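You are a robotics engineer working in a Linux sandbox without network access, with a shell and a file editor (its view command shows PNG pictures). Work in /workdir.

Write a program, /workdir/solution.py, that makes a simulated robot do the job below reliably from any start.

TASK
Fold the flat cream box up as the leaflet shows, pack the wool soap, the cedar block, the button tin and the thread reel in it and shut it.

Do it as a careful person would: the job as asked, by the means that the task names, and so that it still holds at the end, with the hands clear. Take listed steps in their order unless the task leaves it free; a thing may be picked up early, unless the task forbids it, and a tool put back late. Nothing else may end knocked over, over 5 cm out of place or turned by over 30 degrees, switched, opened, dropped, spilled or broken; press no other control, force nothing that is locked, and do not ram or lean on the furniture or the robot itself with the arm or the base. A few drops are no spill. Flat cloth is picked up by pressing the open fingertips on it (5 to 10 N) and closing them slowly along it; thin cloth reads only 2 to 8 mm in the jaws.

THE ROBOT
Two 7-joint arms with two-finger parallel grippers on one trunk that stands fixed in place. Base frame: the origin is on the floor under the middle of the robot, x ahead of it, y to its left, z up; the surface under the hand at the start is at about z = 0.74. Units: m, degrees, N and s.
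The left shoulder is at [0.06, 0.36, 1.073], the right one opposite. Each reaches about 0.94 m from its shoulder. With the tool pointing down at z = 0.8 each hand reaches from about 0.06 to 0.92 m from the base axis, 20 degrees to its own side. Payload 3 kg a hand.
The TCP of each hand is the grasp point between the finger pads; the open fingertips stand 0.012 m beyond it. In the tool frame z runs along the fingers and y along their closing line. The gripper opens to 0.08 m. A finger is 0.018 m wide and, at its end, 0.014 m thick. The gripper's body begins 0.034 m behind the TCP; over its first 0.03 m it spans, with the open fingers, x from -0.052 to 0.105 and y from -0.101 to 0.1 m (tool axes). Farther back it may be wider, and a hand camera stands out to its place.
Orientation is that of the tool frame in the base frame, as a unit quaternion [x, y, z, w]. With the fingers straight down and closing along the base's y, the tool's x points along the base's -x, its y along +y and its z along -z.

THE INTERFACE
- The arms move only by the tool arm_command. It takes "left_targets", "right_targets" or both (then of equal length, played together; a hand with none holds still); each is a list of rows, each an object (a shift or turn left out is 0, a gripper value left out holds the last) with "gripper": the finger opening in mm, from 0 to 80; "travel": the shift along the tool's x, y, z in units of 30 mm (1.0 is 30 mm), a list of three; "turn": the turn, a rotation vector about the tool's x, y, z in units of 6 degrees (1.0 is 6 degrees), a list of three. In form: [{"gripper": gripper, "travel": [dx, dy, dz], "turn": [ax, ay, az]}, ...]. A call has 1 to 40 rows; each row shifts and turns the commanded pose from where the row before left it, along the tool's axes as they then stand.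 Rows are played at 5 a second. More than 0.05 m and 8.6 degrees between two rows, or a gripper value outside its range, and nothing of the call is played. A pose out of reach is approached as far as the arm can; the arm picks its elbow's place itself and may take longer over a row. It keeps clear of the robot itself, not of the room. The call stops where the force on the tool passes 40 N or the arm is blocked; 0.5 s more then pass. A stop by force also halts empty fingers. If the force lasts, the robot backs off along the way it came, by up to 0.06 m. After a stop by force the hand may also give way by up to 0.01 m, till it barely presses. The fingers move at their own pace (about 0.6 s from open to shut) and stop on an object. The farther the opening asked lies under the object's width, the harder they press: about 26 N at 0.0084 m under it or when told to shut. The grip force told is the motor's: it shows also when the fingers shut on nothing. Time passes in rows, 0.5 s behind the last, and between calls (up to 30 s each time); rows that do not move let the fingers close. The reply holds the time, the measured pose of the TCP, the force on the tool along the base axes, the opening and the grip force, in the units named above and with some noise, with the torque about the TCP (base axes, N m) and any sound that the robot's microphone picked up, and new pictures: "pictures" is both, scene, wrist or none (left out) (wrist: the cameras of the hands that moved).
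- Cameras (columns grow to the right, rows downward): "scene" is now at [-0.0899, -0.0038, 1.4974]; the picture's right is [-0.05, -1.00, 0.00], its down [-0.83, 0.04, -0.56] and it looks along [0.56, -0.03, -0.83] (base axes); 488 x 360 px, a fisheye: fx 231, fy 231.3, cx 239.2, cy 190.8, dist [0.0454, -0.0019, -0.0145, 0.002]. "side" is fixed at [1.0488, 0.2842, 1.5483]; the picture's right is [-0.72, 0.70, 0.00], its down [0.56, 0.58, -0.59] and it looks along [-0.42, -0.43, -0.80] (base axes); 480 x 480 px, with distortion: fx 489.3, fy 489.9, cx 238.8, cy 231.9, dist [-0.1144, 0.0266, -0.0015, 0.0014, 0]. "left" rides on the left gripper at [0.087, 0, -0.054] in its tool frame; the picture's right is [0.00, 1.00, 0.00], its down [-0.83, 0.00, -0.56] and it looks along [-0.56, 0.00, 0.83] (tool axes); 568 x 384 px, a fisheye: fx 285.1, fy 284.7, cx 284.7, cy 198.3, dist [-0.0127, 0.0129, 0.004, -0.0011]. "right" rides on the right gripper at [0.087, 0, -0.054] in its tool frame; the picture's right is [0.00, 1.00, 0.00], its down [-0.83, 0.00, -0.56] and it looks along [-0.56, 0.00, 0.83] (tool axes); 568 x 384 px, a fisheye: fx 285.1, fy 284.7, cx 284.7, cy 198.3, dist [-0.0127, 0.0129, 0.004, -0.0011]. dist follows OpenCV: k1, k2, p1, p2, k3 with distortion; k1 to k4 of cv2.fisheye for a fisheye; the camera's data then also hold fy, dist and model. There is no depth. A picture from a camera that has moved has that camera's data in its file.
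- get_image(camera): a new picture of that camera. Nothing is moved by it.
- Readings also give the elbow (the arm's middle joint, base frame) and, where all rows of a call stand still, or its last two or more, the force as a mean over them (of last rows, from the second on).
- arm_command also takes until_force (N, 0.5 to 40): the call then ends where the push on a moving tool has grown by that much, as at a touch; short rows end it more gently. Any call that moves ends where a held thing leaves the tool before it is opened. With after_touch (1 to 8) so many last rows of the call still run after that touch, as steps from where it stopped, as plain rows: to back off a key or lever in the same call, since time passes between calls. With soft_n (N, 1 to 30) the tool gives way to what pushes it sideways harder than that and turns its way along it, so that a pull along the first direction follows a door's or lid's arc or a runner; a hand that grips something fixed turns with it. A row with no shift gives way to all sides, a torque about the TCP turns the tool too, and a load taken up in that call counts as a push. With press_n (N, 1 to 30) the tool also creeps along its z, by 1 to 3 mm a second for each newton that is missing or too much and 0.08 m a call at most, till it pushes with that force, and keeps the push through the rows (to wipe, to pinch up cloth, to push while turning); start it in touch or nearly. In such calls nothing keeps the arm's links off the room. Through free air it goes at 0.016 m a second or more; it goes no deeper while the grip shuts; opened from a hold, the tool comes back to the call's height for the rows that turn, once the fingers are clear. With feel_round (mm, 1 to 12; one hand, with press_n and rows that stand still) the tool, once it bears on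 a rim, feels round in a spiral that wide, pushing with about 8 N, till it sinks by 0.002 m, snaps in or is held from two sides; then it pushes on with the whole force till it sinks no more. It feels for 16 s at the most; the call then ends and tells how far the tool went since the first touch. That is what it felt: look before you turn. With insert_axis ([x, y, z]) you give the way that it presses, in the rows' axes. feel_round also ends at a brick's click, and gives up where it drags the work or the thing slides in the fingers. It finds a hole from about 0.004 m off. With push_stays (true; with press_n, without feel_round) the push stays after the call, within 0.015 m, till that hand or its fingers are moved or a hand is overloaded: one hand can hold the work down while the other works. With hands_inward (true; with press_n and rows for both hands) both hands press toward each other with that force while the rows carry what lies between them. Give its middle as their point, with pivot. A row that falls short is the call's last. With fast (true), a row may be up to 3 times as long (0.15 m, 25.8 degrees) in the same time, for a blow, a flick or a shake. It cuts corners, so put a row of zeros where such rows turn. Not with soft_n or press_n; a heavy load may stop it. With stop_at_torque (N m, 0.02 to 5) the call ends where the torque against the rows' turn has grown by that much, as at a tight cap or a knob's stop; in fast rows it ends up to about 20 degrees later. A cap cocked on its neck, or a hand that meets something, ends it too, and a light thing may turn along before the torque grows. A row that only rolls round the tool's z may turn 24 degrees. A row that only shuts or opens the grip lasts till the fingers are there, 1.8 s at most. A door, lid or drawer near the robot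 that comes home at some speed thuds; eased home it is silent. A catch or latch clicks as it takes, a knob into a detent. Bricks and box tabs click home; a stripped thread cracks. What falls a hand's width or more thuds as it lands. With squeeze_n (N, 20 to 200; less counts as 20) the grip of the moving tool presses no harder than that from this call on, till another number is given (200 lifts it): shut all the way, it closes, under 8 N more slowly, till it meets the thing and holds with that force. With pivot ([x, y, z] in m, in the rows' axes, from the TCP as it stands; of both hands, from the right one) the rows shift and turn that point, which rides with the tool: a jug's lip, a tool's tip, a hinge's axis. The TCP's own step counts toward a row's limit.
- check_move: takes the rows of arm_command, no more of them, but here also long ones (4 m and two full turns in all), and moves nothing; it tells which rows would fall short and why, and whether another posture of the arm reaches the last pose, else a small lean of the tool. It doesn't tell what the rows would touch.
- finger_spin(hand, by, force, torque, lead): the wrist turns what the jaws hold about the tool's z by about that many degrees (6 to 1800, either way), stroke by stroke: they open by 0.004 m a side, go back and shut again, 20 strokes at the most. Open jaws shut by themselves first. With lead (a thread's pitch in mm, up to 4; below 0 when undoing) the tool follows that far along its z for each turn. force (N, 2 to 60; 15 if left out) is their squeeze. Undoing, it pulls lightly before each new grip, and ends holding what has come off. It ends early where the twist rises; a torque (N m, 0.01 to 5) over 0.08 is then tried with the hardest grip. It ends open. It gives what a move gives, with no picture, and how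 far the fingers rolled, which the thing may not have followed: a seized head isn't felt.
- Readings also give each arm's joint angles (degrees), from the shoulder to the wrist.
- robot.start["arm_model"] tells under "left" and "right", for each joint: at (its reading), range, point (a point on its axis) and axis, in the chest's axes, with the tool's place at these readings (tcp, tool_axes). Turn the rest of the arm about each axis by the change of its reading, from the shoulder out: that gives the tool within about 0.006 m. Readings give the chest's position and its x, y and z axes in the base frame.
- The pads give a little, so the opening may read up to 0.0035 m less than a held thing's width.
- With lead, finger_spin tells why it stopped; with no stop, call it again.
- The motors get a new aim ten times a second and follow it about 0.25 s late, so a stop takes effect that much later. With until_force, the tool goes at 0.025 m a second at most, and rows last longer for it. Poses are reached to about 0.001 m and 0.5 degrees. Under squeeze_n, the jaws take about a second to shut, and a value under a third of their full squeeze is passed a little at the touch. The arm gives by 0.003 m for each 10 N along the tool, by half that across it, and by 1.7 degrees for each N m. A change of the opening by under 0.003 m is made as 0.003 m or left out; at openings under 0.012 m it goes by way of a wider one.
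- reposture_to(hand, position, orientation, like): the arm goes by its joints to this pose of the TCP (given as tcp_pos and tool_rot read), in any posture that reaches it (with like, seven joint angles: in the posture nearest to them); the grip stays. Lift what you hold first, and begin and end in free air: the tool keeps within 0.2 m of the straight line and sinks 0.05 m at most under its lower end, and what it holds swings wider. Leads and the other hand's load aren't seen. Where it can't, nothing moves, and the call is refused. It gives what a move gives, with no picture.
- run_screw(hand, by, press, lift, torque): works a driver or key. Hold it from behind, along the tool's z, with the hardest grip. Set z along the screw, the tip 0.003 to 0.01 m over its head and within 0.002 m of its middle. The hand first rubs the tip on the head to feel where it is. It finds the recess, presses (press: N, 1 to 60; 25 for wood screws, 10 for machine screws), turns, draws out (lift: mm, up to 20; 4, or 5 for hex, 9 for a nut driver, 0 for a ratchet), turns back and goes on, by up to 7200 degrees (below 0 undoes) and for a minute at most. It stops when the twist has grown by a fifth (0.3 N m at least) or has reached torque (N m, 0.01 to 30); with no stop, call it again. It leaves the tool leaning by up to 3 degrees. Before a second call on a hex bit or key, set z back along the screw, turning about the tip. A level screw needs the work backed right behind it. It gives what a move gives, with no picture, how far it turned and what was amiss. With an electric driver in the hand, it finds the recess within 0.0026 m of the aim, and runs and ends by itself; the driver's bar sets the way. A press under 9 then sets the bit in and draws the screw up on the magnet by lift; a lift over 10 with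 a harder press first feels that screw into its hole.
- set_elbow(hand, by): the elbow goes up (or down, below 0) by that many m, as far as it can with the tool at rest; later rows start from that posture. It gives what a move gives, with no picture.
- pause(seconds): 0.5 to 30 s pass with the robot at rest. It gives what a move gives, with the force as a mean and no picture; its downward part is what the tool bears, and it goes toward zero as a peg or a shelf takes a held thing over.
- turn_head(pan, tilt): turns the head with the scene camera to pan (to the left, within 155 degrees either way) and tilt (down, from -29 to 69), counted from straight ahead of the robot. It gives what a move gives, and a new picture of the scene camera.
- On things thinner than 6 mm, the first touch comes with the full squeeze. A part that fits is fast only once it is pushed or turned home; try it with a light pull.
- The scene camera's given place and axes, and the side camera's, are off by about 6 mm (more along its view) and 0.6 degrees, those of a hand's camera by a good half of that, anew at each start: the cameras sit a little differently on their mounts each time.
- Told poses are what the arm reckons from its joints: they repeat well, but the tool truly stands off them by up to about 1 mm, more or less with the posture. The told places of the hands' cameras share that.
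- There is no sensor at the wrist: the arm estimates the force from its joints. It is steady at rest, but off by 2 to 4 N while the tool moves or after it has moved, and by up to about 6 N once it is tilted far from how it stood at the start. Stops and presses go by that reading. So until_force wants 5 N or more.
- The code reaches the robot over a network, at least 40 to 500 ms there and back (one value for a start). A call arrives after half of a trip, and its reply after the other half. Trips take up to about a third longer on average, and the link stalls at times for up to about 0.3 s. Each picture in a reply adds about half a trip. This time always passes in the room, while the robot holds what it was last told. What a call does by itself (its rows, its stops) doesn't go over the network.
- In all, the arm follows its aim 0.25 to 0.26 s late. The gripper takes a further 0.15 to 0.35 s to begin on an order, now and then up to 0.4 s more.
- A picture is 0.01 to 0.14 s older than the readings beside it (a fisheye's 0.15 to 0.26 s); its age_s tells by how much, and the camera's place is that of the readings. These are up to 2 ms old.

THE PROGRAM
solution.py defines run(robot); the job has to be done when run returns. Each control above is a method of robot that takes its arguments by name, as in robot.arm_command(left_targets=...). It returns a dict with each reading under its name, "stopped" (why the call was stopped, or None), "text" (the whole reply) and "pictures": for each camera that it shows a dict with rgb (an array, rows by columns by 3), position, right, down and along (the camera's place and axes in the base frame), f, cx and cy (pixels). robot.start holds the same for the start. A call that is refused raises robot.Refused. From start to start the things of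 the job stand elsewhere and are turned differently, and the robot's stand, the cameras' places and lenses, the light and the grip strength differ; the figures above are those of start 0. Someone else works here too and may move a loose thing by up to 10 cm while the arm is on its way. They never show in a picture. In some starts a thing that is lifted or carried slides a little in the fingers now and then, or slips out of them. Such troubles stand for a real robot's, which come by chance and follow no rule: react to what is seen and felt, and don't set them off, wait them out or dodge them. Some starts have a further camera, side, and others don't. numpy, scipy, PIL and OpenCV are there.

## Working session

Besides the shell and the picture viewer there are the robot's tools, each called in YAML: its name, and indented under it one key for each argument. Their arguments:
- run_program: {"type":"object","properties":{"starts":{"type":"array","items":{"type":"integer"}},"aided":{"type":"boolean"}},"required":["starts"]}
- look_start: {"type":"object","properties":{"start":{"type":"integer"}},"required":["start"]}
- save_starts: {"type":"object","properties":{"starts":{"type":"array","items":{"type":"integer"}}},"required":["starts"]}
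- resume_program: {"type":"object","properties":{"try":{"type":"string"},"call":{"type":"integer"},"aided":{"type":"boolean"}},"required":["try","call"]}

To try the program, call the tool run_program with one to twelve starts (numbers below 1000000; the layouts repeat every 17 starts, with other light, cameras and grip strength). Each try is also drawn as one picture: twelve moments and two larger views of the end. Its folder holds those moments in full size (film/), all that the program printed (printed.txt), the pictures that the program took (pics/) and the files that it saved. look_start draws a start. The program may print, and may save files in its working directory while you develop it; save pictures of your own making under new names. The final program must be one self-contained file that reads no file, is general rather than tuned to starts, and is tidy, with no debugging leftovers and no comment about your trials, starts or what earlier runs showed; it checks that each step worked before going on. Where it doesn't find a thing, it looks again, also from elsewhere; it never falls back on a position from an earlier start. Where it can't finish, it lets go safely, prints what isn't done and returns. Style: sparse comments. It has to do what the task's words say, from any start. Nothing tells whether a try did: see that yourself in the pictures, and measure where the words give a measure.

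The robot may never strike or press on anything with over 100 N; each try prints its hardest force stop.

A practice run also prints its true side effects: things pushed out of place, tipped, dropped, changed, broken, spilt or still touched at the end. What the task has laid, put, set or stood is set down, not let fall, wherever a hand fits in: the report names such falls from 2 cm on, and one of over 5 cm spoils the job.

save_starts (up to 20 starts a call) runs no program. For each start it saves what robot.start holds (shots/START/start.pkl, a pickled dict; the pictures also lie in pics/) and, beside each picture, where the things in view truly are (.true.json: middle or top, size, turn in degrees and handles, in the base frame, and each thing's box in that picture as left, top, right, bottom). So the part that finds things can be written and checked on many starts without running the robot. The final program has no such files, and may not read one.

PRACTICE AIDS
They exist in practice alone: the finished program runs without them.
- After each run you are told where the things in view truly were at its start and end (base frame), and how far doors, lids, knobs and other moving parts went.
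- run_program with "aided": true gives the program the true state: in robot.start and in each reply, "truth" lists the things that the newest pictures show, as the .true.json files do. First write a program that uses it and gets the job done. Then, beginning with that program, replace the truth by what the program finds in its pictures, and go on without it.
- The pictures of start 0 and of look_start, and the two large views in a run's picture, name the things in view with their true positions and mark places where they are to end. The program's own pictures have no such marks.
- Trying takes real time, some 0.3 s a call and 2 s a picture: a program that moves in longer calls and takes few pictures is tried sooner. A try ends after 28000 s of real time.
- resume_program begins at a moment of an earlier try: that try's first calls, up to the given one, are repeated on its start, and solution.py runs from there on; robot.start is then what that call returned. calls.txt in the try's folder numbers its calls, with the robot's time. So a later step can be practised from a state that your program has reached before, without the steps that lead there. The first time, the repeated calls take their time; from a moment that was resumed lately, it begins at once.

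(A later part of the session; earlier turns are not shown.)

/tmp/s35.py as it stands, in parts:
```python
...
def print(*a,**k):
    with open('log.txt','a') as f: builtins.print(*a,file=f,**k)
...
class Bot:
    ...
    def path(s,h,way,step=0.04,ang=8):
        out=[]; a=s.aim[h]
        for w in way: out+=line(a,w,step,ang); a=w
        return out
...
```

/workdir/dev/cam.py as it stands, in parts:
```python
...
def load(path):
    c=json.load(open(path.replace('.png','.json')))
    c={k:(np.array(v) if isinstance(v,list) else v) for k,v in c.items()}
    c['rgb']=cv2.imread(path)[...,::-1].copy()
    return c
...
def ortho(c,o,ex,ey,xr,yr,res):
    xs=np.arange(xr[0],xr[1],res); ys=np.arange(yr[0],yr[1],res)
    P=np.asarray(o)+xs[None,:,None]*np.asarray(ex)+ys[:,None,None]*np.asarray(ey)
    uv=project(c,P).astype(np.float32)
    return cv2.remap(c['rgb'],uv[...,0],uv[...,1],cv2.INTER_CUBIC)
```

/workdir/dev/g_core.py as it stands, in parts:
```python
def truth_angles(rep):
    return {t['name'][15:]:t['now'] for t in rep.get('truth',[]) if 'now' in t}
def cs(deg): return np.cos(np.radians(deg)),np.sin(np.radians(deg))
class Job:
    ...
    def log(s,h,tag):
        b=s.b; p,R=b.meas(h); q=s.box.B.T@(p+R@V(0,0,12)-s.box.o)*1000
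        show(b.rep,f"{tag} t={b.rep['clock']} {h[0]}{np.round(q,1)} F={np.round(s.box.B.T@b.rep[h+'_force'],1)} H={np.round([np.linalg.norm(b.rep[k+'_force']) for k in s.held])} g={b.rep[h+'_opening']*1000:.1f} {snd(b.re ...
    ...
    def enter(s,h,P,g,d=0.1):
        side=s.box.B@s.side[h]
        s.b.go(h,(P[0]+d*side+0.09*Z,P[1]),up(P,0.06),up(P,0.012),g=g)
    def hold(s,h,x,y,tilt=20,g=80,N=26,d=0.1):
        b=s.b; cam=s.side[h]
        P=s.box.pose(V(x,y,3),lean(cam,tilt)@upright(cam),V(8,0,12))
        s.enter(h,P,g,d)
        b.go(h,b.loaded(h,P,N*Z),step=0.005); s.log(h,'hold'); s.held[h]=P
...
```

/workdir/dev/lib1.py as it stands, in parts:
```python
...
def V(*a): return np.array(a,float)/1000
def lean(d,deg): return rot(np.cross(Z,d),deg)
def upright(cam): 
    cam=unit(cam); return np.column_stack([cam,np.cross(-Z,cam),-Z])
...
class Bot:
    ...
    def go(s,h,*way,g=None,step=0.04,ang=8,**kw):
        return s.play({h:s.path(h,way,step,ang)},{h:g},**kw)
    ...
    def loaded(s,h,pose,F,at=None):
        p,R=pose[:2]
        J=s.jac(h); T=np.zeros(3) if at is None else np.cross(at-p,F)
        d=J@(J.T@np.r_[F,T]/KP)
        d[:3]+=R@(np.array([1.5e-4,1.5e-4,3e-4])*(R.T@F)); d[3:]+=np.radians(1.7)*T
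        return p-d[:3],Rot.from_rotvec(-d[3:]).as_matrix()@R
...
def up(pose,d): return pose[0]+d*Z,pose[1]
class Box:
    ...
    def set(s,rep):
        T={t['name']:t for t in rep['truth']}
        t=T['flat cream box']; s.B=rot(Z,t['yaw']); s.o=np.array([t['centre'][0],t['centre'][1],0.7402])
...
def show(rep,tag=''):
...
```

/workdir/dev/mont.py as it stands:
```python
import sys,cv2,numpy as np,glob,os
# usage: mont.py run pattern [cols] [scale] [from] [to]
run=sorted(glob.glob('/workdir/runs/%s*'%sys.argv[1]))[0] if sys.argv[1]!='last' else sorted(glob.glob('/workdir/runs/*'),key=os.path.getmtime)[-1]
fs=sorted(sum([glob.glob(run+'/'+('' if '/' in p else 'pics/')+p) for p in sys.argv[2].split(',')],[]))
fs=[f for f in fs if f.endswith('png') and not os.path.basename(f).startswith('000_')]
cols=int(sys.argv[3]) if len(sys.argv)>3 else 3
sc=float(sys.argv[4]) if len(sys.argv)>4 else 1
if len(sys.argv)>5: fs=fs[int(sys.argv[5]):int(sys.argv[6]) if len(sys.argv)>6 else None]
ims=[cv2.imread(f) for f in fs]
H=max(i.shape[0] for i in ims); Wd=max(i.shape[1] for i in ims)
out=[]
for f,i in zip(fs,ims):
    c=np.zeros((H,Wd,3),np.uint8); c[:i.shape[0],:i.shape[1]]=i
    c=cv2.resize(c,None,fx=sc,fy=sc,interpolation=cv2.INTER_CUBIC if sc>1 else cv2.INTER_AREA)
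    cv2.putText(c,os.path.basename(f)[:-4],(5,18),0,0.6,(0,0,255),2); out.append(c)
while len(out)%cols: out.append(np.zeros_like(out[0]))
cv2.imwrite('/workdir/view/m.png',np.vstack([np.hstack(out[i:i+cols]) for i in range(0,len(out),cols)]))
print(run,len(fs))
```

```bash
cd /workdir; cat $(ls -dt runs/*|head -1)/log.txt
```

```text
hold t=6.8 l[-13.2 -32.7   5.6] F=[ 7.7 -1.3 24.8] H=[] g=79.8  | box=[0.593, -0.021, 0.741] -175.0 t0
down t=10.9 r[136.1  42.2   0.9] F=[ 0.2 -0.1  5. ] H=[26.] g=0.0  | box=[0.593, -0.021, 0.741] -175.0 t0
push t=12.2 r[132.2  42.6   0.6] F=[12.5  2.6  8.3] H=[26.] g=0.0  | box=[0.594, -0.021, 0.741] -175.0 t0
lifted t=14.2 r[119.3  42.   21.7] F=[ 0.9 -0.8  1.4] H=[21.] g=0.0  | box=[0.597, -0.02, 0.741] -174.0 t0, Rside=6.1
rest t=15.2 r[137.7  42.1  12.1] F=[-0.8 -0.5  1.9] H=[22.] g=0.0  | box=[0.597, -0.02, 0.741] -174.0 t0, Rside=6.1
over t=33.0 r[67.4 41.  14.2] F=[3.5 0.  9.4] H=[21.] g=0.0  | box=[0.598, -0.02, 0.741] -173.0 t0, Rbe=-60.2, Rfe=-60.3, Rside=154.7
done t=35.0 r[124.5  42.3  54.5] F=[-1.2  0.   0.4] H=[21.] g=0.0  | box=[0.598, -0.02, 0.741] -173.0 t0, Rbe=-32.5, Rfe=-32.5, Rside=92.1
hold t=42.2 l[ 14.3 -32.2   5.7] F=[ 5.  -2.8 24.2] H=[] g=79.4  | box=[0.597, -0.02, 0.741] -173.0 t0, Rbe=-32.5, Rfe=-32.5, Rside=90.9
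down t=46.6 r[-135.1   42.     0.8] F=[ 0.9 -0.2  2.8] H=[24.] g=0.0  | box=[0.597, -0.02, 0.741] -173.0 t0, Rfe=-32.5, Rside=90.9
push t=47.9 r[-130.9   43.3    1. ] F=[-10.2   1.3   2.3] H=[25.] g=0.0  | box=[0.596, -0.021, 0.741] -174.0 t0, Rfe=-32.5, Rside=90.9
lifted t=49.9 r[-121.9   44.4   22.8] F=[-10.7   3.    1.3] H=[26.] g=0.0  | box=[0.596, -0.021, 0.741] -174.0 t0, Lside=37.8, Rfe=-32.5, Rside=90.9
rest t=51.1 r[-137.4   41.9   12.6] F=[-0.2 -0.2  2.6] H=[25.] g=0.0  | box=[0.596, -0.021, 0.741] -174.0 t0, Lside=13.7, Rbe=-32.5, Rfe=-32.5, Rside=90.9
over t=69.0 r[-70.8  42.4  17.8] F=[-6.5  2.4 11.9] H=[25.] g=0.0  | box=[0.596, -0.021, 0.741] -174.0 t0, Lbe=-27.9, Lfe=-27.9, Lside=146.4, Rfe=-32.5, Rside=90.9
done t=71.0 r[-123.4   41.9   55.4] F=[-0.3 -1.2  0.9] H=[24.] g=0.0  | box=[0.596, -0.021, 0.741] -174.0 t0, Lbe=-12.9, Lfe=-12.9, Lside=87.2, Rbe=-32.5, Rfe=-32.5, Rside=90.9
hold t=79.2 l[  0.  -50.5   4.4] F=[ 6.  -3.  17.3] H=[] g=70.0  | box=[0.596, -0.021, 0.741] -174.0 t0, Lfe=-12.9, Lside=87.2, Rfe=-32.5, Rside=90.9
ear t=89.7 r[55.4 44.1 12.1] F=[ 0.4 -1.7  1.2] H=[18.] g=0.0  | box=[0.596, -0.021, 0.741] -174.0 t0, Lfe=-12.9, Lside=87.2, Rbe=155.2, Rfe=-32.5, Rside=80.5
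done t=91.9 r[64.7 90.3 64.5] F=[-0.1 -1.1 -0.4] H=[18.] g=0.0  | box=[0.596, -0.021, 0.741] -174.0 t0, Lfe=-12.9, Lside=87.2, Rbe=88.4, Rfe=-32.5, Rside=80.5
ear t=101.7 r[-55.1  44.5  11.5] F=[ 1.7 -0.6  1.5] H=[17.] g=0.0  | box=[0.596, -0.021, 0.741] -174.0 t0, Lbe=154.0, Lfe=-12.9, Lside=79.8, Rbe=88.4, Rfe=-32.5, Rside=80.5
done t=103.7 r[-65.2  90.9  64.5] F=[0.  0.4 0.7] H=[16.] g=0.0  | box=[0.596, -0.021, 0.741] -174.0 t0, Lbe=87.2, Lfe=-12.9, Lside=79.8, Rfe=-32.5, Rside=80.5
hold t=111.2 r[  0.7 122.5   4.5] F=[ 5.3  0.8 18.5] H=[] g=79.8  | box=[0.596, -0.021, 0.742] -174.0 t0, Lbe=87.2, Lside=79.8, Rbe=88.4, Rside=80.5
ear t=121.8 l[ 53.  -54.   10.9] F=[  0.4 -10.6   2.5] H=[19.] g=0.0  | box=[0.586, -0.033, 0.744] -168.0 t3, Lbe=87.1, Rbe=88.3, Rfe=94.8, Rside=92.5, back=2.5
done t=123.8 l[ 66.6 -91.3  64.6] F=[ 1.6 -0.5 -0.3] H=[18.] g=0.0  | box=[0.586, -0.031, 0.742] -168.0 t0, Lbe=87.1, Rbe=88.3, Rfe=53.2
ear t=133.5 l[-55.2 -48.3  11.9] F=[ 2.6 -0.7  0.6] H=[18.] g=0.0  | box=[0.585, -0.031, 0.742] -168.0 t0, Lbe=87.1, Lfe=153.0, Lside=78.9, Rbe=88.3
done t=135.5 l[-67.2 -89.9  65. ] F=[ 0.9  1.2 -1.2] H=[17.] g=0.0  | box=[0.585, -0.031, 0.742] -168.0 t0, Lbe=87.1, Lfe=86.7, Lside=78.9, Rbe=88.3
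hold t=143.0 r[ 0.8 45.1  6.3] F=[ 5.9 -1.4 22.8] H=[] g=0.0  | box=[0.585, -0.03, 0.741] -168.0 t0, Lbe=87.1, Lfe=86.7, Lside=78.9, Rbe=88.3, Rfe=53.2, Rside=92.0
down t=148.1 l[  -0.1 -186.4    1.8] F=[ 3.2 -2.2  5.1] H=[24.] g=43.7  | box=[0.585, -0.03, 0.741] -168.0 t0, Lbe=87.1, Lside=78.9, Rbe=88.3, Rfe=53.2, Rside=92.0
push t=149.3 l[  -0.2 -184.1    1.8] F=[  6.  -14.9   9.1] H=[24.] g=40.9  | box=[0.585, -0.03, 0.741] -168.0 t0, Lbe=87.1, Lside=78.9, Rbe=88.3, Rfe=53.2, Rside=92.0
lifted t=151.8 l[   0.2 -156.    49.1] F=[-0.1  0.7 -0.5] H=[25.] g=43.7  | box=[0.586, -0.031, 0.741] -168.0 t0, Lbe=87.1, Lfe=86.7, Lside=78.9, Rbe=88.3, Rfe=53.2, Rside=76.7, front=4.2, inner=-1.2, top=4.9
rest t=152.8 l[  -0.7 -190.4   11.7] F=[ 2.7 -1.2  0.8] H=[25.] g=43.7  | box=[0.586, -0.031, 0.741] -168.0 t0, Lbe=87.1, Lfe=86.7, Lside=78.9, Rbe=88.3, Rside=76.7, front=4.2, inner=-1.2, top=4.9
again t=155.3 l[  -1.4 -173.7   28.2] F=[ 1.8 -8.3  3.3] H=[24.] g=42.0  | box=[0.586, -0.031, 0.741] -168.0 t0, Lbe=87.1, Lside=78.9, Rbe=88.3, Rfe=53.1, Rside=76.7, front=11.9, inner=9.2, top=18.5
bent t=158.0 l[  -1.6 -139.5   53.1] F=[ 0.3 -2.4  0.2] H=[24.] g=43.0  | box=[0.586, -0.031, 0.741] -168.0 t0, Lbe=87.1, Lfe=86.7, Lside=78.9, Rbe=88.3, Rfe=53.8, Rside=75.0, front=23.7, inner=12.8, top=55.5
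rising t=160.4 l[  -1.4 -108.1   61.3] F=[ 0.3 -1.7  1.5] H=[24.] g=43.4  | box=[0.586, -0.031, 0.741] -168.0 t0, Lbe=87.1, Lfe=86.7, Lside=78.9, Rbe=88.3, Rfe=73.1, Rside=69.1, front=54.6, inner=9.5, top=57.4
over t=162.3 l[ -1.1 -78.4  55.4] F=[ 0.9 -2.1  2.9] H=[24.] g=43.7  | box=[0.586, -0.031, 0.741] -168.0 t0, Lbe=87.1, Lfe=87.4, Lside=78.9, Rbe=88.3, Rfe=96.5, Rside=70.2, front=81.8, inner=9.1, top=56.6
alone t=164.4 l[ -1.  -78.   55.3] F=[ 1.5 -2.2  1.7] H=[] g=43.7  | box=[0.586, -0.032, 0.741] -168.0 t0, Lbe=87.1, Lfe=87.4, Lside=78.9, Rbe=88.3, Rfe=95.7, front=81.6, inner=9.1, top=56.6
upright t=165.6 l[ -1.1 -71.1  56. ] F=[2.7 0.1 5.8] H=[] g=43.7  | box=[0.586, -0.033, 0.741] -168.0 t0, Lbe=87.1, Lfe=94.0, Lside=79.2, Rbe=88.3, Rfe=103.6, front=86.4, inner=12.8, top=58.6
(-32, 47) t=166.8 l[ -1.2 -64.8  49.6] F=[ 3.1 -2.2  6.3] H=[] g=43.4  | box=[0.586, -0.033, 0.741] -168.0 t0, Lbe=87.1, Lfe=102.6, Lside=81.5, Rbe=88.3, Rfe=114.3, front=92.2, inner=16.6, top=60.3
(-30, 42) t=167.9 l[ -1.4 -63.6  46. ] F=[ 2.4 -4.3  9.3] H=[] g=43.0  | box=[0.586, -0.033, 0.741] -168.0 t0, Lbe=87.1, Lfe=102.3, Lside=81.8, Rbe=88.3, Rfe=115.4, front=92.1, inner=24.6, top=59.5
(-29, 37) t=168.9 l[ -1.9 -62.2  43.6] F=[ 4.9 -5.2 14.6] H=[] g=42.7  | box=[0.587, -0.034, 0.741] -168.0 t0, Lbe=87.1, Lfe=102.1, Lside=82.2, Rbe=88.3, Rfe=112.9, front=92.1, inner=31.9, top=59.3
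(-29, 30) t=169.9 l[ -1.8 -61.7  42.9] F=[ 8.3 -8.  28.4] H=[] g=42.0  | box=[0.587, -0.034, 0.741] -168.0 t0, Lbe=87.1, Lfe=102.4, Lside=82.7, Rbe=88.3, Rfe=113.2, front=92.1, inner=32.1, top=60.4
STOP stopped in row 3 (left hand): the force on the tool passed its limit at 43 N (the readings are from after the stop); the commanded pose is now the measured one []
 | box=[0.589, -0.037, 0.741] -168.0 t0, Lbe=87.1, Lside=83.6, Rbe=88.2, Rfe=96.0, Rside=84.9, front=90.9, inner=26.6, top=63.0
```

```bash
cd /workdir; ls runs | tail -3; ls runs/038_start0 runs/038_start0/pics runs/038_start0/film; python dev/mont.py 038 '*left.png' 3 1 | tail -1
```

```text
036_start0
037_start0
038_start0
runs/038_start0:
calls.txt
film
film.png
log.txt
pics
printed.txt
solution.py

runs/038_start0/film:
00_0s.png
01_11s.png
02_33s.png
03_45s.png
04_56s.png
05_75s.png
06_90s.png
07_108s.png
08_122s.png
09_140s.png
10_158s.png
11_171s.png

runs/038_start0/pics:
000_left.json
000_left.png
000_right.json
000_right.png
000_scene.json
000_scene.png
000_side.json
000_side.png
010_right.json
010_right.png
015_right.json
015_right.png
026_right.json
026_right.png
032_right.json
032_right.png
042_right.json
042_right.png
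046_right.json
046_right.png
049_left.json
049_left.png
049_scene.json
049_scene.png
056_left.json
056_left.png
060_left.json
060_left.png
063_left.json
063_left.png
063_scene.json
063_scene.png
071_left.json
071_left.png
076_left.json
076_left.png
083_left.json
083_left.png
085_side.json
085_side.png
/workdir/runs/038_start0 7
```

View /workdir/runs/038_start0/film.png

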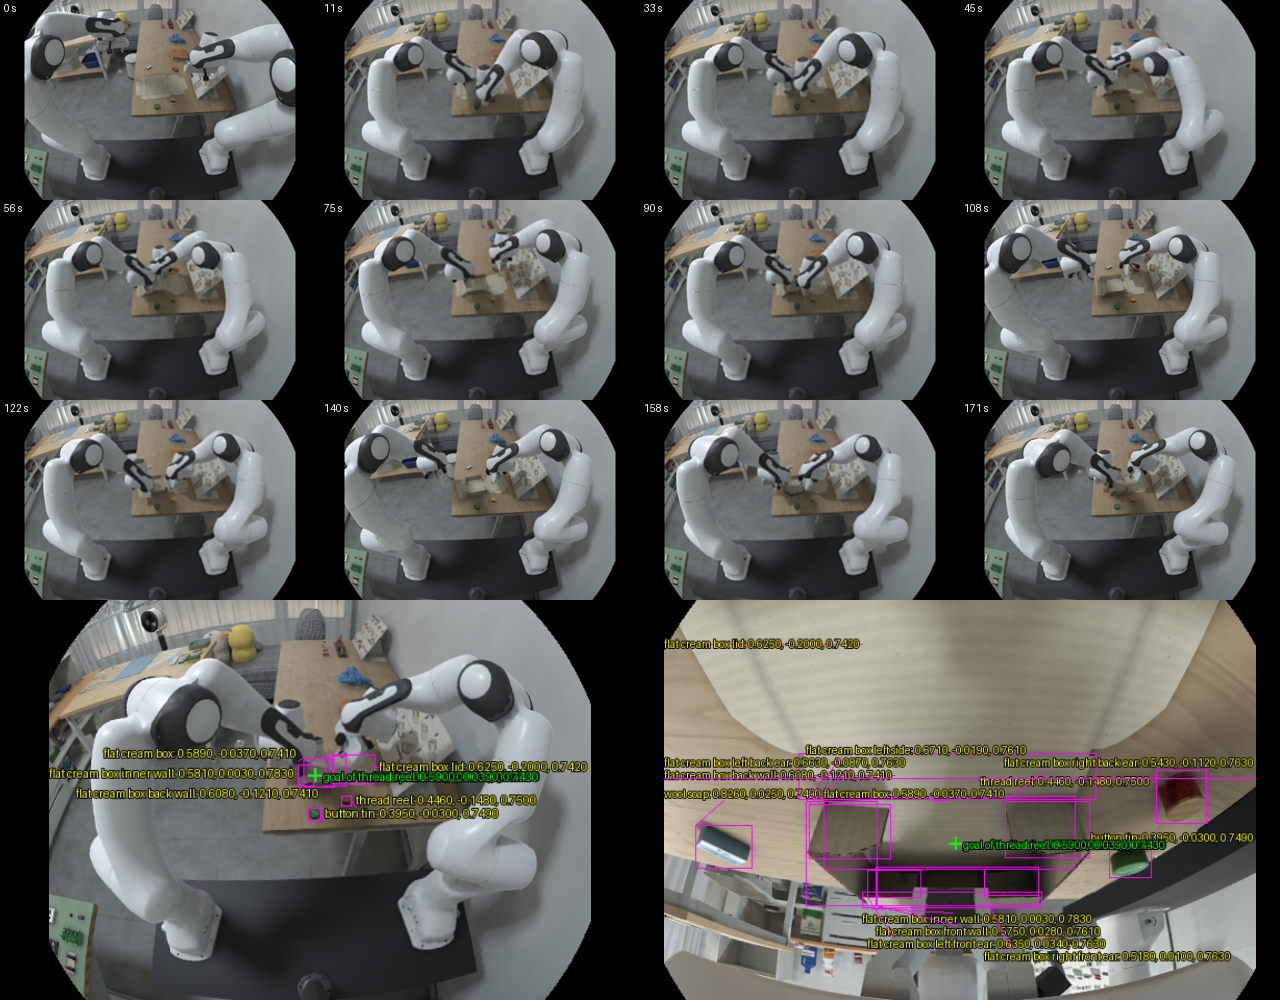

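View /workdir/view/m.png

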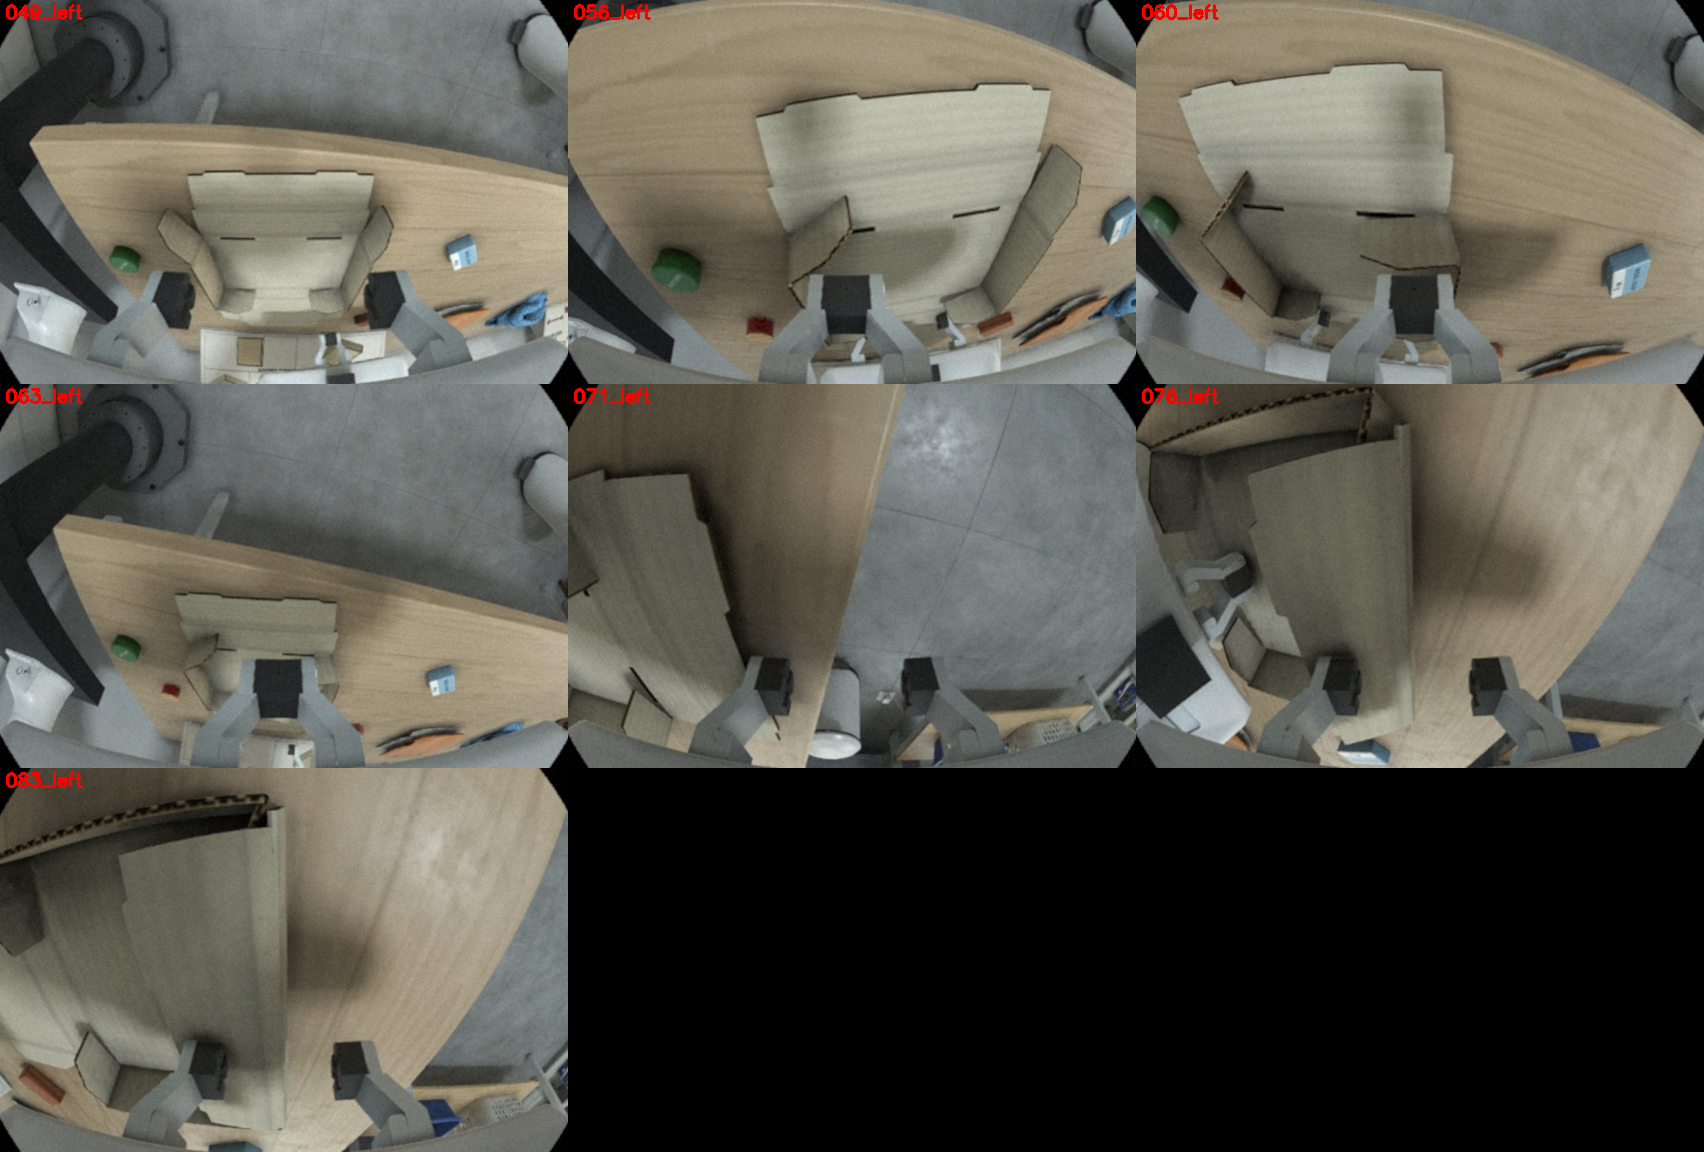

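```bash
cd /workdir/dev; cat > g_front.py <<'EOF'
ERR=0; FD=80
def chain(f,t,i,r):
    p=np.array([-66,1.5])
    for a,l in ((f,39.4),(f+t,7),(f+t+i,r)):
        c,n=cs(a); p=p+l*np.array([-c,n])
    return p-1.5*np.array([n,c])
def front(s):
    b,box=s.b,s.box; h=s.F; L=81; out=-Y; G=44
    s.hold(s.K,0,52,tilt=24,g=0,N=24,d=0.02)
    R0=upright(X*np.sign((box.B@X)[0])*-1)
    def pose(y,z,al=0,g=G): return box.pose(V(0,y,z),lean(out,al)@R0,V(0,(12+g/2)*np.sign(R0[1,1]),12))+(g,)
    def face(th,r=L):
        c,n=cs(th); return np.array([-66-r*c-1.5*n,1.5+r*n-1.5*c])
    def edge(th,al,F,N=0,drop=0):
        c,n=cs(th); q=face(th,L-F*0.45)
        return b.loaded(h,pose(q[0],q[1]-drop,al),box.B@(out*c+Z*n)*F+N*Z)
    P=pose(-152,0,-3); s.enter(h,P,G,d=0.02)
    b.go(h,up(P,0.002),b.loaded(h,P,3*Z),step=0.005); s.log(h,'down')
    Fr=4
    b.go(h,edge(0,-3,Fr,N=3),step=0.003); s.log(h,'push')
    b.go(h,*[edge(th,np.interp(th,[5,40],[-3,10]),Fr) for th in range(5,46,5)]); s.log(h,'lifted')
    b.go(h,pose(-152,40,3),pose(-156,12,0),pictures='wrist'); s.log(h,'rest')
    box.set(b.rep); A=truth_angles(b.rep); E=chain(A['front wall'],A['wall top'],A['inner wall'],35.6)
    th0=np.degrees(np.arctan2(E[1],-66-E[0])); m=5; r=35.6-m+ERR
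    b.go(h,pose(E[0]-4,E[1]-m,0),*[edge(th,0,Fr,drop=m) for th in np.linspace(th0,27,4)],step=0.008); s.log(h,'again')
    b.go(h,*[pose(*(chain(*q,35.6)-(-0.7,m-ERR)),0) for q in ((19,24,12),(21,38,12),(25,53,12))],step=0.005); s.log(h,'bent')
    W=[((34,54,12,r),0),((44,55,12,r),3),((54,55,12,r),6)]
    b.go(h,*[pose(*chain(*q),al) for q,al in W],step=0.005); s.log(h,'rising')
    W=[((62,56,12,r),6),((70,58,12,r),5),((76,62,12,r),4)]
    b.go(h,*[pose(*chain(*q),al) for q,al in W],step=0.005,pictures='wrist'); s.log(h,'over')
    P=s.held.pop(s.K); b.go(s.K,up(P,0.004),(P[0]+box.B@V(0,35,8),P[1]),(P[0]+box.B@V(0,70,70),P[1]),step=0.02); s.log(h,'alone')
    for q in [(FD-2,72,12),(FD,80,14),(FD,84,20),(FD,86,30),(FD,88,40),(FD+2,88,50),(FD+4,88,60),(FD+6,88,68)]:
        if sum(q)<=180: y,z=chain(*q,r)
        else: y,z=chain(*q,r-12)+(12,0)
        b.go(h,pose(y,z,0),step=0.004,pictures='wrist' if q[2] in (20,50) else 'none'); s.log(h,str(q)+str(np.round([y-12,z],1)))
    for py,z,g in [(-51,20,32),(-51,12,28),(-51,7,26),(-54,7,20),(-57,7,12),(-59,7,7)]:
        b.go(h,pose(py+12,z,0,g),step=0.004,pictures='wrist' if g in (26,7) else 'none'); s.log(h,str((py,z,g)))
    b.go(h,pose(-36,7,0,30),pose(-36,70,0,30),step=0.01,pictures='both'); s.log(h,'left')
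EOF
cat > m2.py <<'EOF'
def run(robot):
    j=Job(robot)
    try:
        front(j)
    except Abort: pass
    show(robot.get_image(camera='side'))
EOF
cat lib1.py g_core.py g_front.py m2.py > ../solution.py
```

```text
(no output)
```

resume_program:
  try: "023_start0"
  call: 46
  aided: true

```text
start 0: the program ran to its end; ended at 159 s after 23 calls; force stops 1, the hardest at 42 N; side effects: care box inner is still touched; picture: runs/039_start0/film.png
truly, at the start (base frame, m): flat cream box middle [0.593, -0.021, 0.741], turned -175.0 degrees; wool soap middle [0.826, 0.025, 0.749], turned -48.0 degrees; flat cream box inside top [0.593, -0.022, 0.743], turned -175.0 degrees; cedar block middle [0.783, -0.215, 0.749], turned -140.0 degrees; button tin middle [0.395, -0.03, 0.749], turned 49.0 degrees; thread reel middle [0.446, -0.148, 0.75], turned 32.0 degrees; flat cream box right lid wing middle [0.518, -0.198, 0.741], turned to 0.0 degrees (shut 90.0, open 0.0); flat cream box lid flap middle [0.615, -0.264, 0.741], turned to 0.0 degrees (shut 90.0, open 0.0); box leaflet middle [0.661, -0.431, 0.873], turned -180.0 degrees; flat cream box lid middle [0.608, -0.187, 0.741], turned to -0.0 degrees (shut 90.0, open 0.0); flat cream box right back ear middle [0.501, -0.115, 0.741], turned to 0.0 degrees (shut 90.0, open 0.0); flat cream box back wall middle [0.601, -0.107, 0.741], turned to -0.0 degrees (shut 90.0, open 0.0); flat cream box inner wall middle [0.581, 0.11, 0.741], turned to 0.0 degrees (shut 90.0, open 0.0); flat cream box left lid wing middle [0.7, -0.182, 0.741], turned to 0.0 degrees (shut 90.0, open 0.0); flat cream box right side middle [0.492, -0.03, 0.741], turned to 0.0 degrees (shut 90.0, open 0.0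); flat cream box wall top middle [0.583, 0.088, 0.741], turned to -0.0 degrees (shut 90.0, open 0.0)
truly, at the end (base frame, m): flat cream box middle [0.602, -0.018, 0.741], turned -175.0 degrees; wool soap middle [0.826, 0.025, 0.749], turned -48.0 degrees; flat cream box inside top [0.602, -0.02, 0.743], turned -175.0 degrees; cedar block middle [0.783, -0.215, 0.749], turned -140.0 degrees; button tin middle [0.395, -0.03, 0.749], turned 49.0 degrees; thread reel middle [0.446, -0.148, 0.75], turned 32.0 degrees; flat cream box wall top middle [0.596, 0.045, 0.781], turned to 84.9 degrees (shut 90.0, open 0.0); flat cream box inner wall middle [0.598, 0.023, 0.78], turned to 11.0 degrees (shut 90.0, open 0.0); flat cream box front wall middle [0.596, 0.048, 0.761], turned to 88.6 degrees (shut 90.0, open 0.0); flat cream box right front ear middle [0.538, 0.03, 0.761], turned to 111.7 degrees (shut 90.0, open 0.0); flat cream box left front ear middle [0.656, 0.042, 0.761], turned to 109.0 degrees (shut 90.0, open 0.0); flat cream box back wall middle [0.61, -0.104, 0.742], turned to 0.0 degrees (shut 90.0, open 0.0); flat cream box lid middle [0.617, -0.185, 0.742], turned to -0.0 degrees (shut 90.0, open 0.0); flat cream box right back ear middle [0.549, -0.086, 0.761], turned to 91.0 degrees (shut 90.0, open 0.0); flat cream box right side middle [0.521, -0.026, 0.761], turned to 88.9 degrees (shut 90.0, open 0.0); flat cream box left side middle [0.684, -0.011, 0.761], turned to 88.7 degrees (shut 90.0, open 0.0)
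truly, parts that move: flat cream box right lid wing turns from 90 (shut) to 0 (open) degrees: 0 at the start, 0 to 0 on the way, 0 at the end; flat cream box lid flap turns from 90 (shut) to 0 (open) degrees: 0 at the start, 0 to 0 on the way, 0 at the end; flat cream box lid turns from 90 (shut) to 0 (open) degrees: -0 at the start, -0.1 to -0 on the way, -0 at the end; flat cream box right back ear turns from 90 (shut) to 0 (open) degrees: 0 at the start, 0 to 91 on the way, 91 at the end; flat cream box back wall turns from 90 (shut) to 0 (open) degrees: -0 at the start, -0 to 0.1 on the way, 0 at the end; flat cream box inner wall turns from 90 (shut) to 0 (open) degrees: 0 at the start, -0.1 to 17.9 on the way, 11 at the end; flat cream box left lid wing turns from 90 (shut) to 0 (open) degrees: 0 at the start, 0 to 0 on the way, 0 at the end; flat cream box right side turns from 90 (shut) to 0 (open) degrees: 0 at the start, 0 to 92.1 on the way, 88.9 at the end
```

```bash
cd /workdir; cat $(ls -dt runs/*|head -1)/log.txt | sed -e 's/Lbe=[0-9.]*, //; s/Rbe=[0-9.]*, //'
```

```text
hold t=127.4 r[ 1.1 44.2  6.3] F=[ 5.1  0.6 21.7] H=[] g=0.0  | box=[0.597, -0.022, 0.741] -174.0 t0, Lfe=87.9, Lside=73.3, Rfe=90.7, Rside=72.4, front=0.6
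down t=132.5 l[  -0.2 -185.4    4.3] F=[3.8 0.1 7.5] H=[22.] g=43.4  | box=[0.597, -0.022, 0.741] -174.0 t0, Lside=73.3, Rfe=90.7, Rside=72.4
push t=133.7 l[  -0.6 -183.1    2.2] F=[  3.  -12.4   3.5] H=[22.] g=41.3  | box=[0.598, -0.023, 0.741] -174.0 t0, Lside=73.3, Rfe=90.6, Rside=72.4
lifted t=136.2 l[  -0.6 -158.1   50.3] F=[ 3.3 -7.   3.9] H=[22.] g=42.7  | box=[0.598, -0.023, 0.741] -174.0 t0, Lside=73.3, Rfe=90.6, Rside=72.4, front=29.6, inner=13.6, top=16.3
rest t=137.2 l[  -0.8 -190.2   12.4] F=[2.9 0.1 0. ] H=[22.] g=43.7  | box=[0.598, -0.023, 0.741] -174.0 t0, Lside=73.3, Rfe=90.6, Rside=72.4, front=8.1, top=1.6
again t=139.7 l[  -0.6 -173.6   31. ] F=[ 4.4 -9.2  2.7] H=[21.] g=42.0  | box=[0.599, -0.024, 0.741] -175.0 t0, Lside=73.3, Rfe=90.6, Rside=72.4, front=17.7, inner=7.2, top=10.1
bent t=142.4 l[  -0.6 -138.5   56.8] F=[ 3.1 -3.6  1.1] H=[21.] g=43.0  | box=[0.599, -0.024, 0.741] -175.0 t0, Lfe=87.8, Lside=73.3, Rfe=90.6, Rside=72.4, front=27.1, inner=13.9, top=50.1
rising t=144.8 l[  -0.5 -106.9   64.8] F=[ 2.9 -1.9  1.6] H=[21.] g=43.4  | box=[0.599, -0.024, 0.741] -175.0 t0, Lfe=87.8, Lside=73.3, Rfe=90.6, Rside=72.4, front=57.3, inner=9.8, top=51.5
over t=146.8 l[ -0.2 -78.5  60.8] F=[ 1.6 -0.3  3.3] H=[21.] g=43.7  | box=[0.599, -0.024, 0.741] -175.0 t0, Lfe=91.3, Lside=73.4, Rfe=92.1, Rside=72.5, front=81.3, inner=10.4, top=53.5
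alone t=148.9 l[ -0.2 -78.3  60.4] F=[2.4 1.1 3.7] H=[] g=43.7  | box=[0.599, -0.023, 0.741] -175.0 t0, Lfe=91.6, Rfe=92.4, Rside=72.5, front=81.3, inner=10.3, top=54.2
(78, 72, 12)[-51.5  54.4] t=150.0 l[ -0.6 -71.7  57.8] F=[ 1.8 -0.6  5.9] H=[] g=43.7  | box=[0.6, -0.024, 0.741] -175.0 t0, Lfe=101.2, Rfe=102.3, Rside=74.0, front=85.9, inner=11.4, top=58.4
(80, 80, 14)[-48.   47.4] t=151.0 l[ -0.8 -67.3  51.5] F=[2.  3.1 6.7] H=[] g=44.1  | box=[0.6, -0.024, 0.741] -175.0 t0, Lfe=109.1, Rfe=110.5, Rside=77.3, front=89.1, inner=13.7, top=63.2
(80, 84, 20)[-47.5  42.4] t=152.0 l[ -0.9 -65.3  48. ] F=[2.5 3.6 9.3] H=[] g=44.4  | box=[0.6, -0.023, 0.741] -175.0 t0, Lfe=113.3, Rfe=114.9, Rside=79.4, front=91.1, inner=15.3, top=64.8
(80, 86, 30)[-47.8  38.3] t=153.1 l[ -1.1 -64.7  46. ] F=[ 4.3  3.3 12.7] H=[] g=44.8  | box=[0.6, -0.023, 0.741] -175.0 t0, Lfe=114.7, Rfe=116.5, Rside=80.7, front=91.5, inner=17.9, top=65.2
(80, 88, 40)[-48.9  34.3] t=154.2 l[ -1.  -67.   41.1] F=[ 2.6  2.8 13.5] H=[] g=44.4  | box=[0.6, -0.023, 0.741] -175.0 t0, Lfe=112.7, Rfe=115.6, Rside=88.7, front=87.1, inner=15.5, top=82.4
(82, 88, 50)[-49.4  30.9] t=155.0 l[ -1.1 -66.5  40.2] F=[ 4.4  3.8 17.8] H=[] g=44.4  | box=[0.6, -0.023, 0.741] -175.0 t0, Lfe=114.2, Rfe=117.3, Rside=89.9, front=88.1, inner=15.4, top=83.1
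(84, 88, 60)[-50.6  27.9] t=155.9 l[ -1.1 -66.4  38.7] F=[ 7.2  5.7 20.4] H=[] g=44.8  | box=[0.6, -0.023, 0.741] -175.0 t0, Lfe=114.9, Rfe=118.1, Rside=92.0, front=88.6, inner=15.3, top=85.6
(86, 88, 68)[-51.7  25.8] t=156.8 l[ -1.2 -66.5  38.5] F=[ 9.1  6.2 24.2] H=[] g=45.1  | box=[0.6, -0.023, 0.741] -175.0 t0, Lfe=114.8, Rfe=117.8, Rside=92.0, front=88.5, inner=15.3, top=85.8
(-51, 20, 32) t=158.0 l[ -2.6 -64.4  38.6] F=[11.9 -7.1 36.7] H=[] g=30.8  | box=[0.601, -0.018, 0.741] -175.0 t0, Lfe=114.4, Lside=91.8, Rfe=117.3, Rside=92.1, front=88.4, inner=15.3, top=86.2
STOP stopped in row 2 (left hand): the force on the tool passed its limit at 42 N (the readings are from after the stop); the commanded pose is now the measured one []
 | box=[0.602, -0.018, 0.741] -175.0 t0, Lfe=108.9, Lside=88.7, Rfe=111.6, Rside=88.9, front=88.4, inner=11.0, top=84.9
```

```bash
cd /workdir; cat > dev/layouts.py <<'EOF'
import numpy as np, cv2, json, glob, sys
sys.path.insert(0,'/workdir/dev'); from cam import *
ims=[]
half=[(0,-148),(27,-148),(30,-151),(57,-151),(60,-148),(76,-148),(76,-105),(80,-105),(80,-66),(82,-66),(83,-108),(104,-108),(119.5,-90),(119.5,90),(104,108),(83,108),(80,66),(80,105),(77,110),(107,145),(107,209),(77,226),(72,228),(60,257),(0,257)]
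out=np.array(half+[(-x,y) for x,y in half[::-1]])/1000
for s in range(17):
    T={}
    for f in glob.glob(f'shots/{s}/pics/*.true.json'):
        for t in json.load(open(f))['things']: T[t['name']]=t
    c=load(f'shots/{s}/pics/000_scene.png')
    res=0.0025
    im=ortho(c,[1.15,0.55,0.74],[0,-1,0],[-1,0,0],(0,1.2),(0,1.0),res)[...,::-1].copy()
    px=lambda P:np.stack([(0.55-P[...,1])/res,(1.15-P[...,0])/res],-1).round().astype(np.int32)
    def poly(t,pts,col):
        a=np.radians(t['yaw']); R=np.array([[np.cos(a),-np.sin(a)],[np.sin(a),np.cos(a)]])
        cv2.polylines(im,[px(pts@R.T+t['centre'][:2])],True,col,1)
    for n,t in T.items():
        if n=='flat cream box': poly(t,out,(0,0,255))
        elif 'size' in t and 'centre' in t: poly(t,np.array([(-1,-1),(1,-1),(1,1),(-1,1)])*t['size'][:2]/2,(255,0,0))
    b=T['flat cream box']
    cv2.putText(im,f"{s} {b['centre']} {b['yaw']}",(5,15),0,0.5,(0,255,255),1)
    ims.append(im); print(s,b['centre'],b['yaw'],b['foot_top_z'],b['size'],[ (n,t['centre'],t.get('yaw')) for n,t in T.items() if 'leaf' in n], len(glob.glob(f'shots/{s}/pics/*side.png')))
ims.append(ims[0]*0)
cv2.imwrite('view/l1.png',np.vstack([np.hstack(ims[i:i+3]) for i in (0,3,6)]))
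cv2.imwrite('view/l2.png',np.vstack([np.hstack(ims[i:i+3]) for i in (9,12,15)]))
EOF
python dev/layouts.py
```

```text
0 [0.593, -0.021, 0.741] -175.0 [0.74, 0.743] [0.163, 0.133, 0.003] [('box leaflet', [0.661, -0.431, 0.873], -180.0)] 1
1 [0.626, -0.014, 0.741] -172.0 [0.74, 0.743] [0.163, 0.133, 0.003] [('box leaflet', [0.614, -0.45, 0.873], -171.0)] 1
2 [0.574, 0.049, 0.741] -166.0 [0.74, 0.743] [0.163, 0.133, 0.003] [('box leaflet', [0.567, -0.4, 0.873], 168.0)] 1
3 [0.524, -0.079, 0.741] 169.0 [0.74, 0.743] [0.163, 0.133, 0.003] [] 1
4 [0.627, 0.084, 0.741] -8.0 [0.74, 0.743] [0.163, 0.133, 0.003] [('box leaflet', [0.708, -0.378, 0.873], 167.0)] 1
5 [0.611, 0.008, 0.741] 154.0 [0.74, 0.743] [0.163, 0.133, 0.003] [] 1
6 [0.642, 0.014, 0.741] 157.0 [0.74, 0.743] [0.163, 0.133, 0.003] [('box leaflet', [0.616, -0.431, 0.873], -165.0)] 1
7 [0.593, 0.107, 0.741] -180.0 [0.74, 0.743] [0.163, 0.133, 0.003] [('box leaflet', [0.584, -0.37, 0.873], -174.0)] 1
8 [0.553, 0.043, 0.741] -178.0 [0.74, 0.743] [0.163, 0.133, 0.003] [('box leaflet', [0.549, -0.414, 0.873], -173.0)] 1
9 [0.631, -0.127, 0.741] 159.0 [0.74, 0.743] [0.163, 0.133, 0.003] [('box leaflet', [0.619, -0.488, 0.873], -172.0)] 1
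10 [0.627, -0.09, 0.741] 164.0 [0.74, 0.743] [0.163, 0.133, 0.003] [('box leaflet', [0.654, -0.546, 0.873], -171.0)] 1
11 [0.568, -0.014, 0.741] -156.0 [0.74, 0.743] [0.163, 0.133, 0.003] [('box leaflet', [0.56, -0.425, 0.873], 179.0)] 1
12 [0.56, -0.05, 0.741] -178.0 [0.74, 0.743] [0.163, 0.133, 0.003] [] 1
13 [0.659, 0.004, 0.741] -172.0 [0.74, 0.743] [0.163, 0.133, 0.003] [] 1
14 [0.585, -0.102, 0.741] 166.0 [0.74, 0.743] [0.163, 0.133, 0.003] [('box leaflet', [0.59, -0.488, 0.873], 173.0)] 1
15 [0.684, 0.075, 0.741] 160.0 [0.74, 0.743] [0.163, 0.133, 0.003] [('box leaflet', [0.641, -0.35, 0.873], 168.0)] 1
16 [0.567, 0.008, 0.741] -179.0 [0.74, 0.743] [0.163, 0.133, 0.003] [('box leaflet', [0.586, -0.394, 0.873], 169.0)] 1
```

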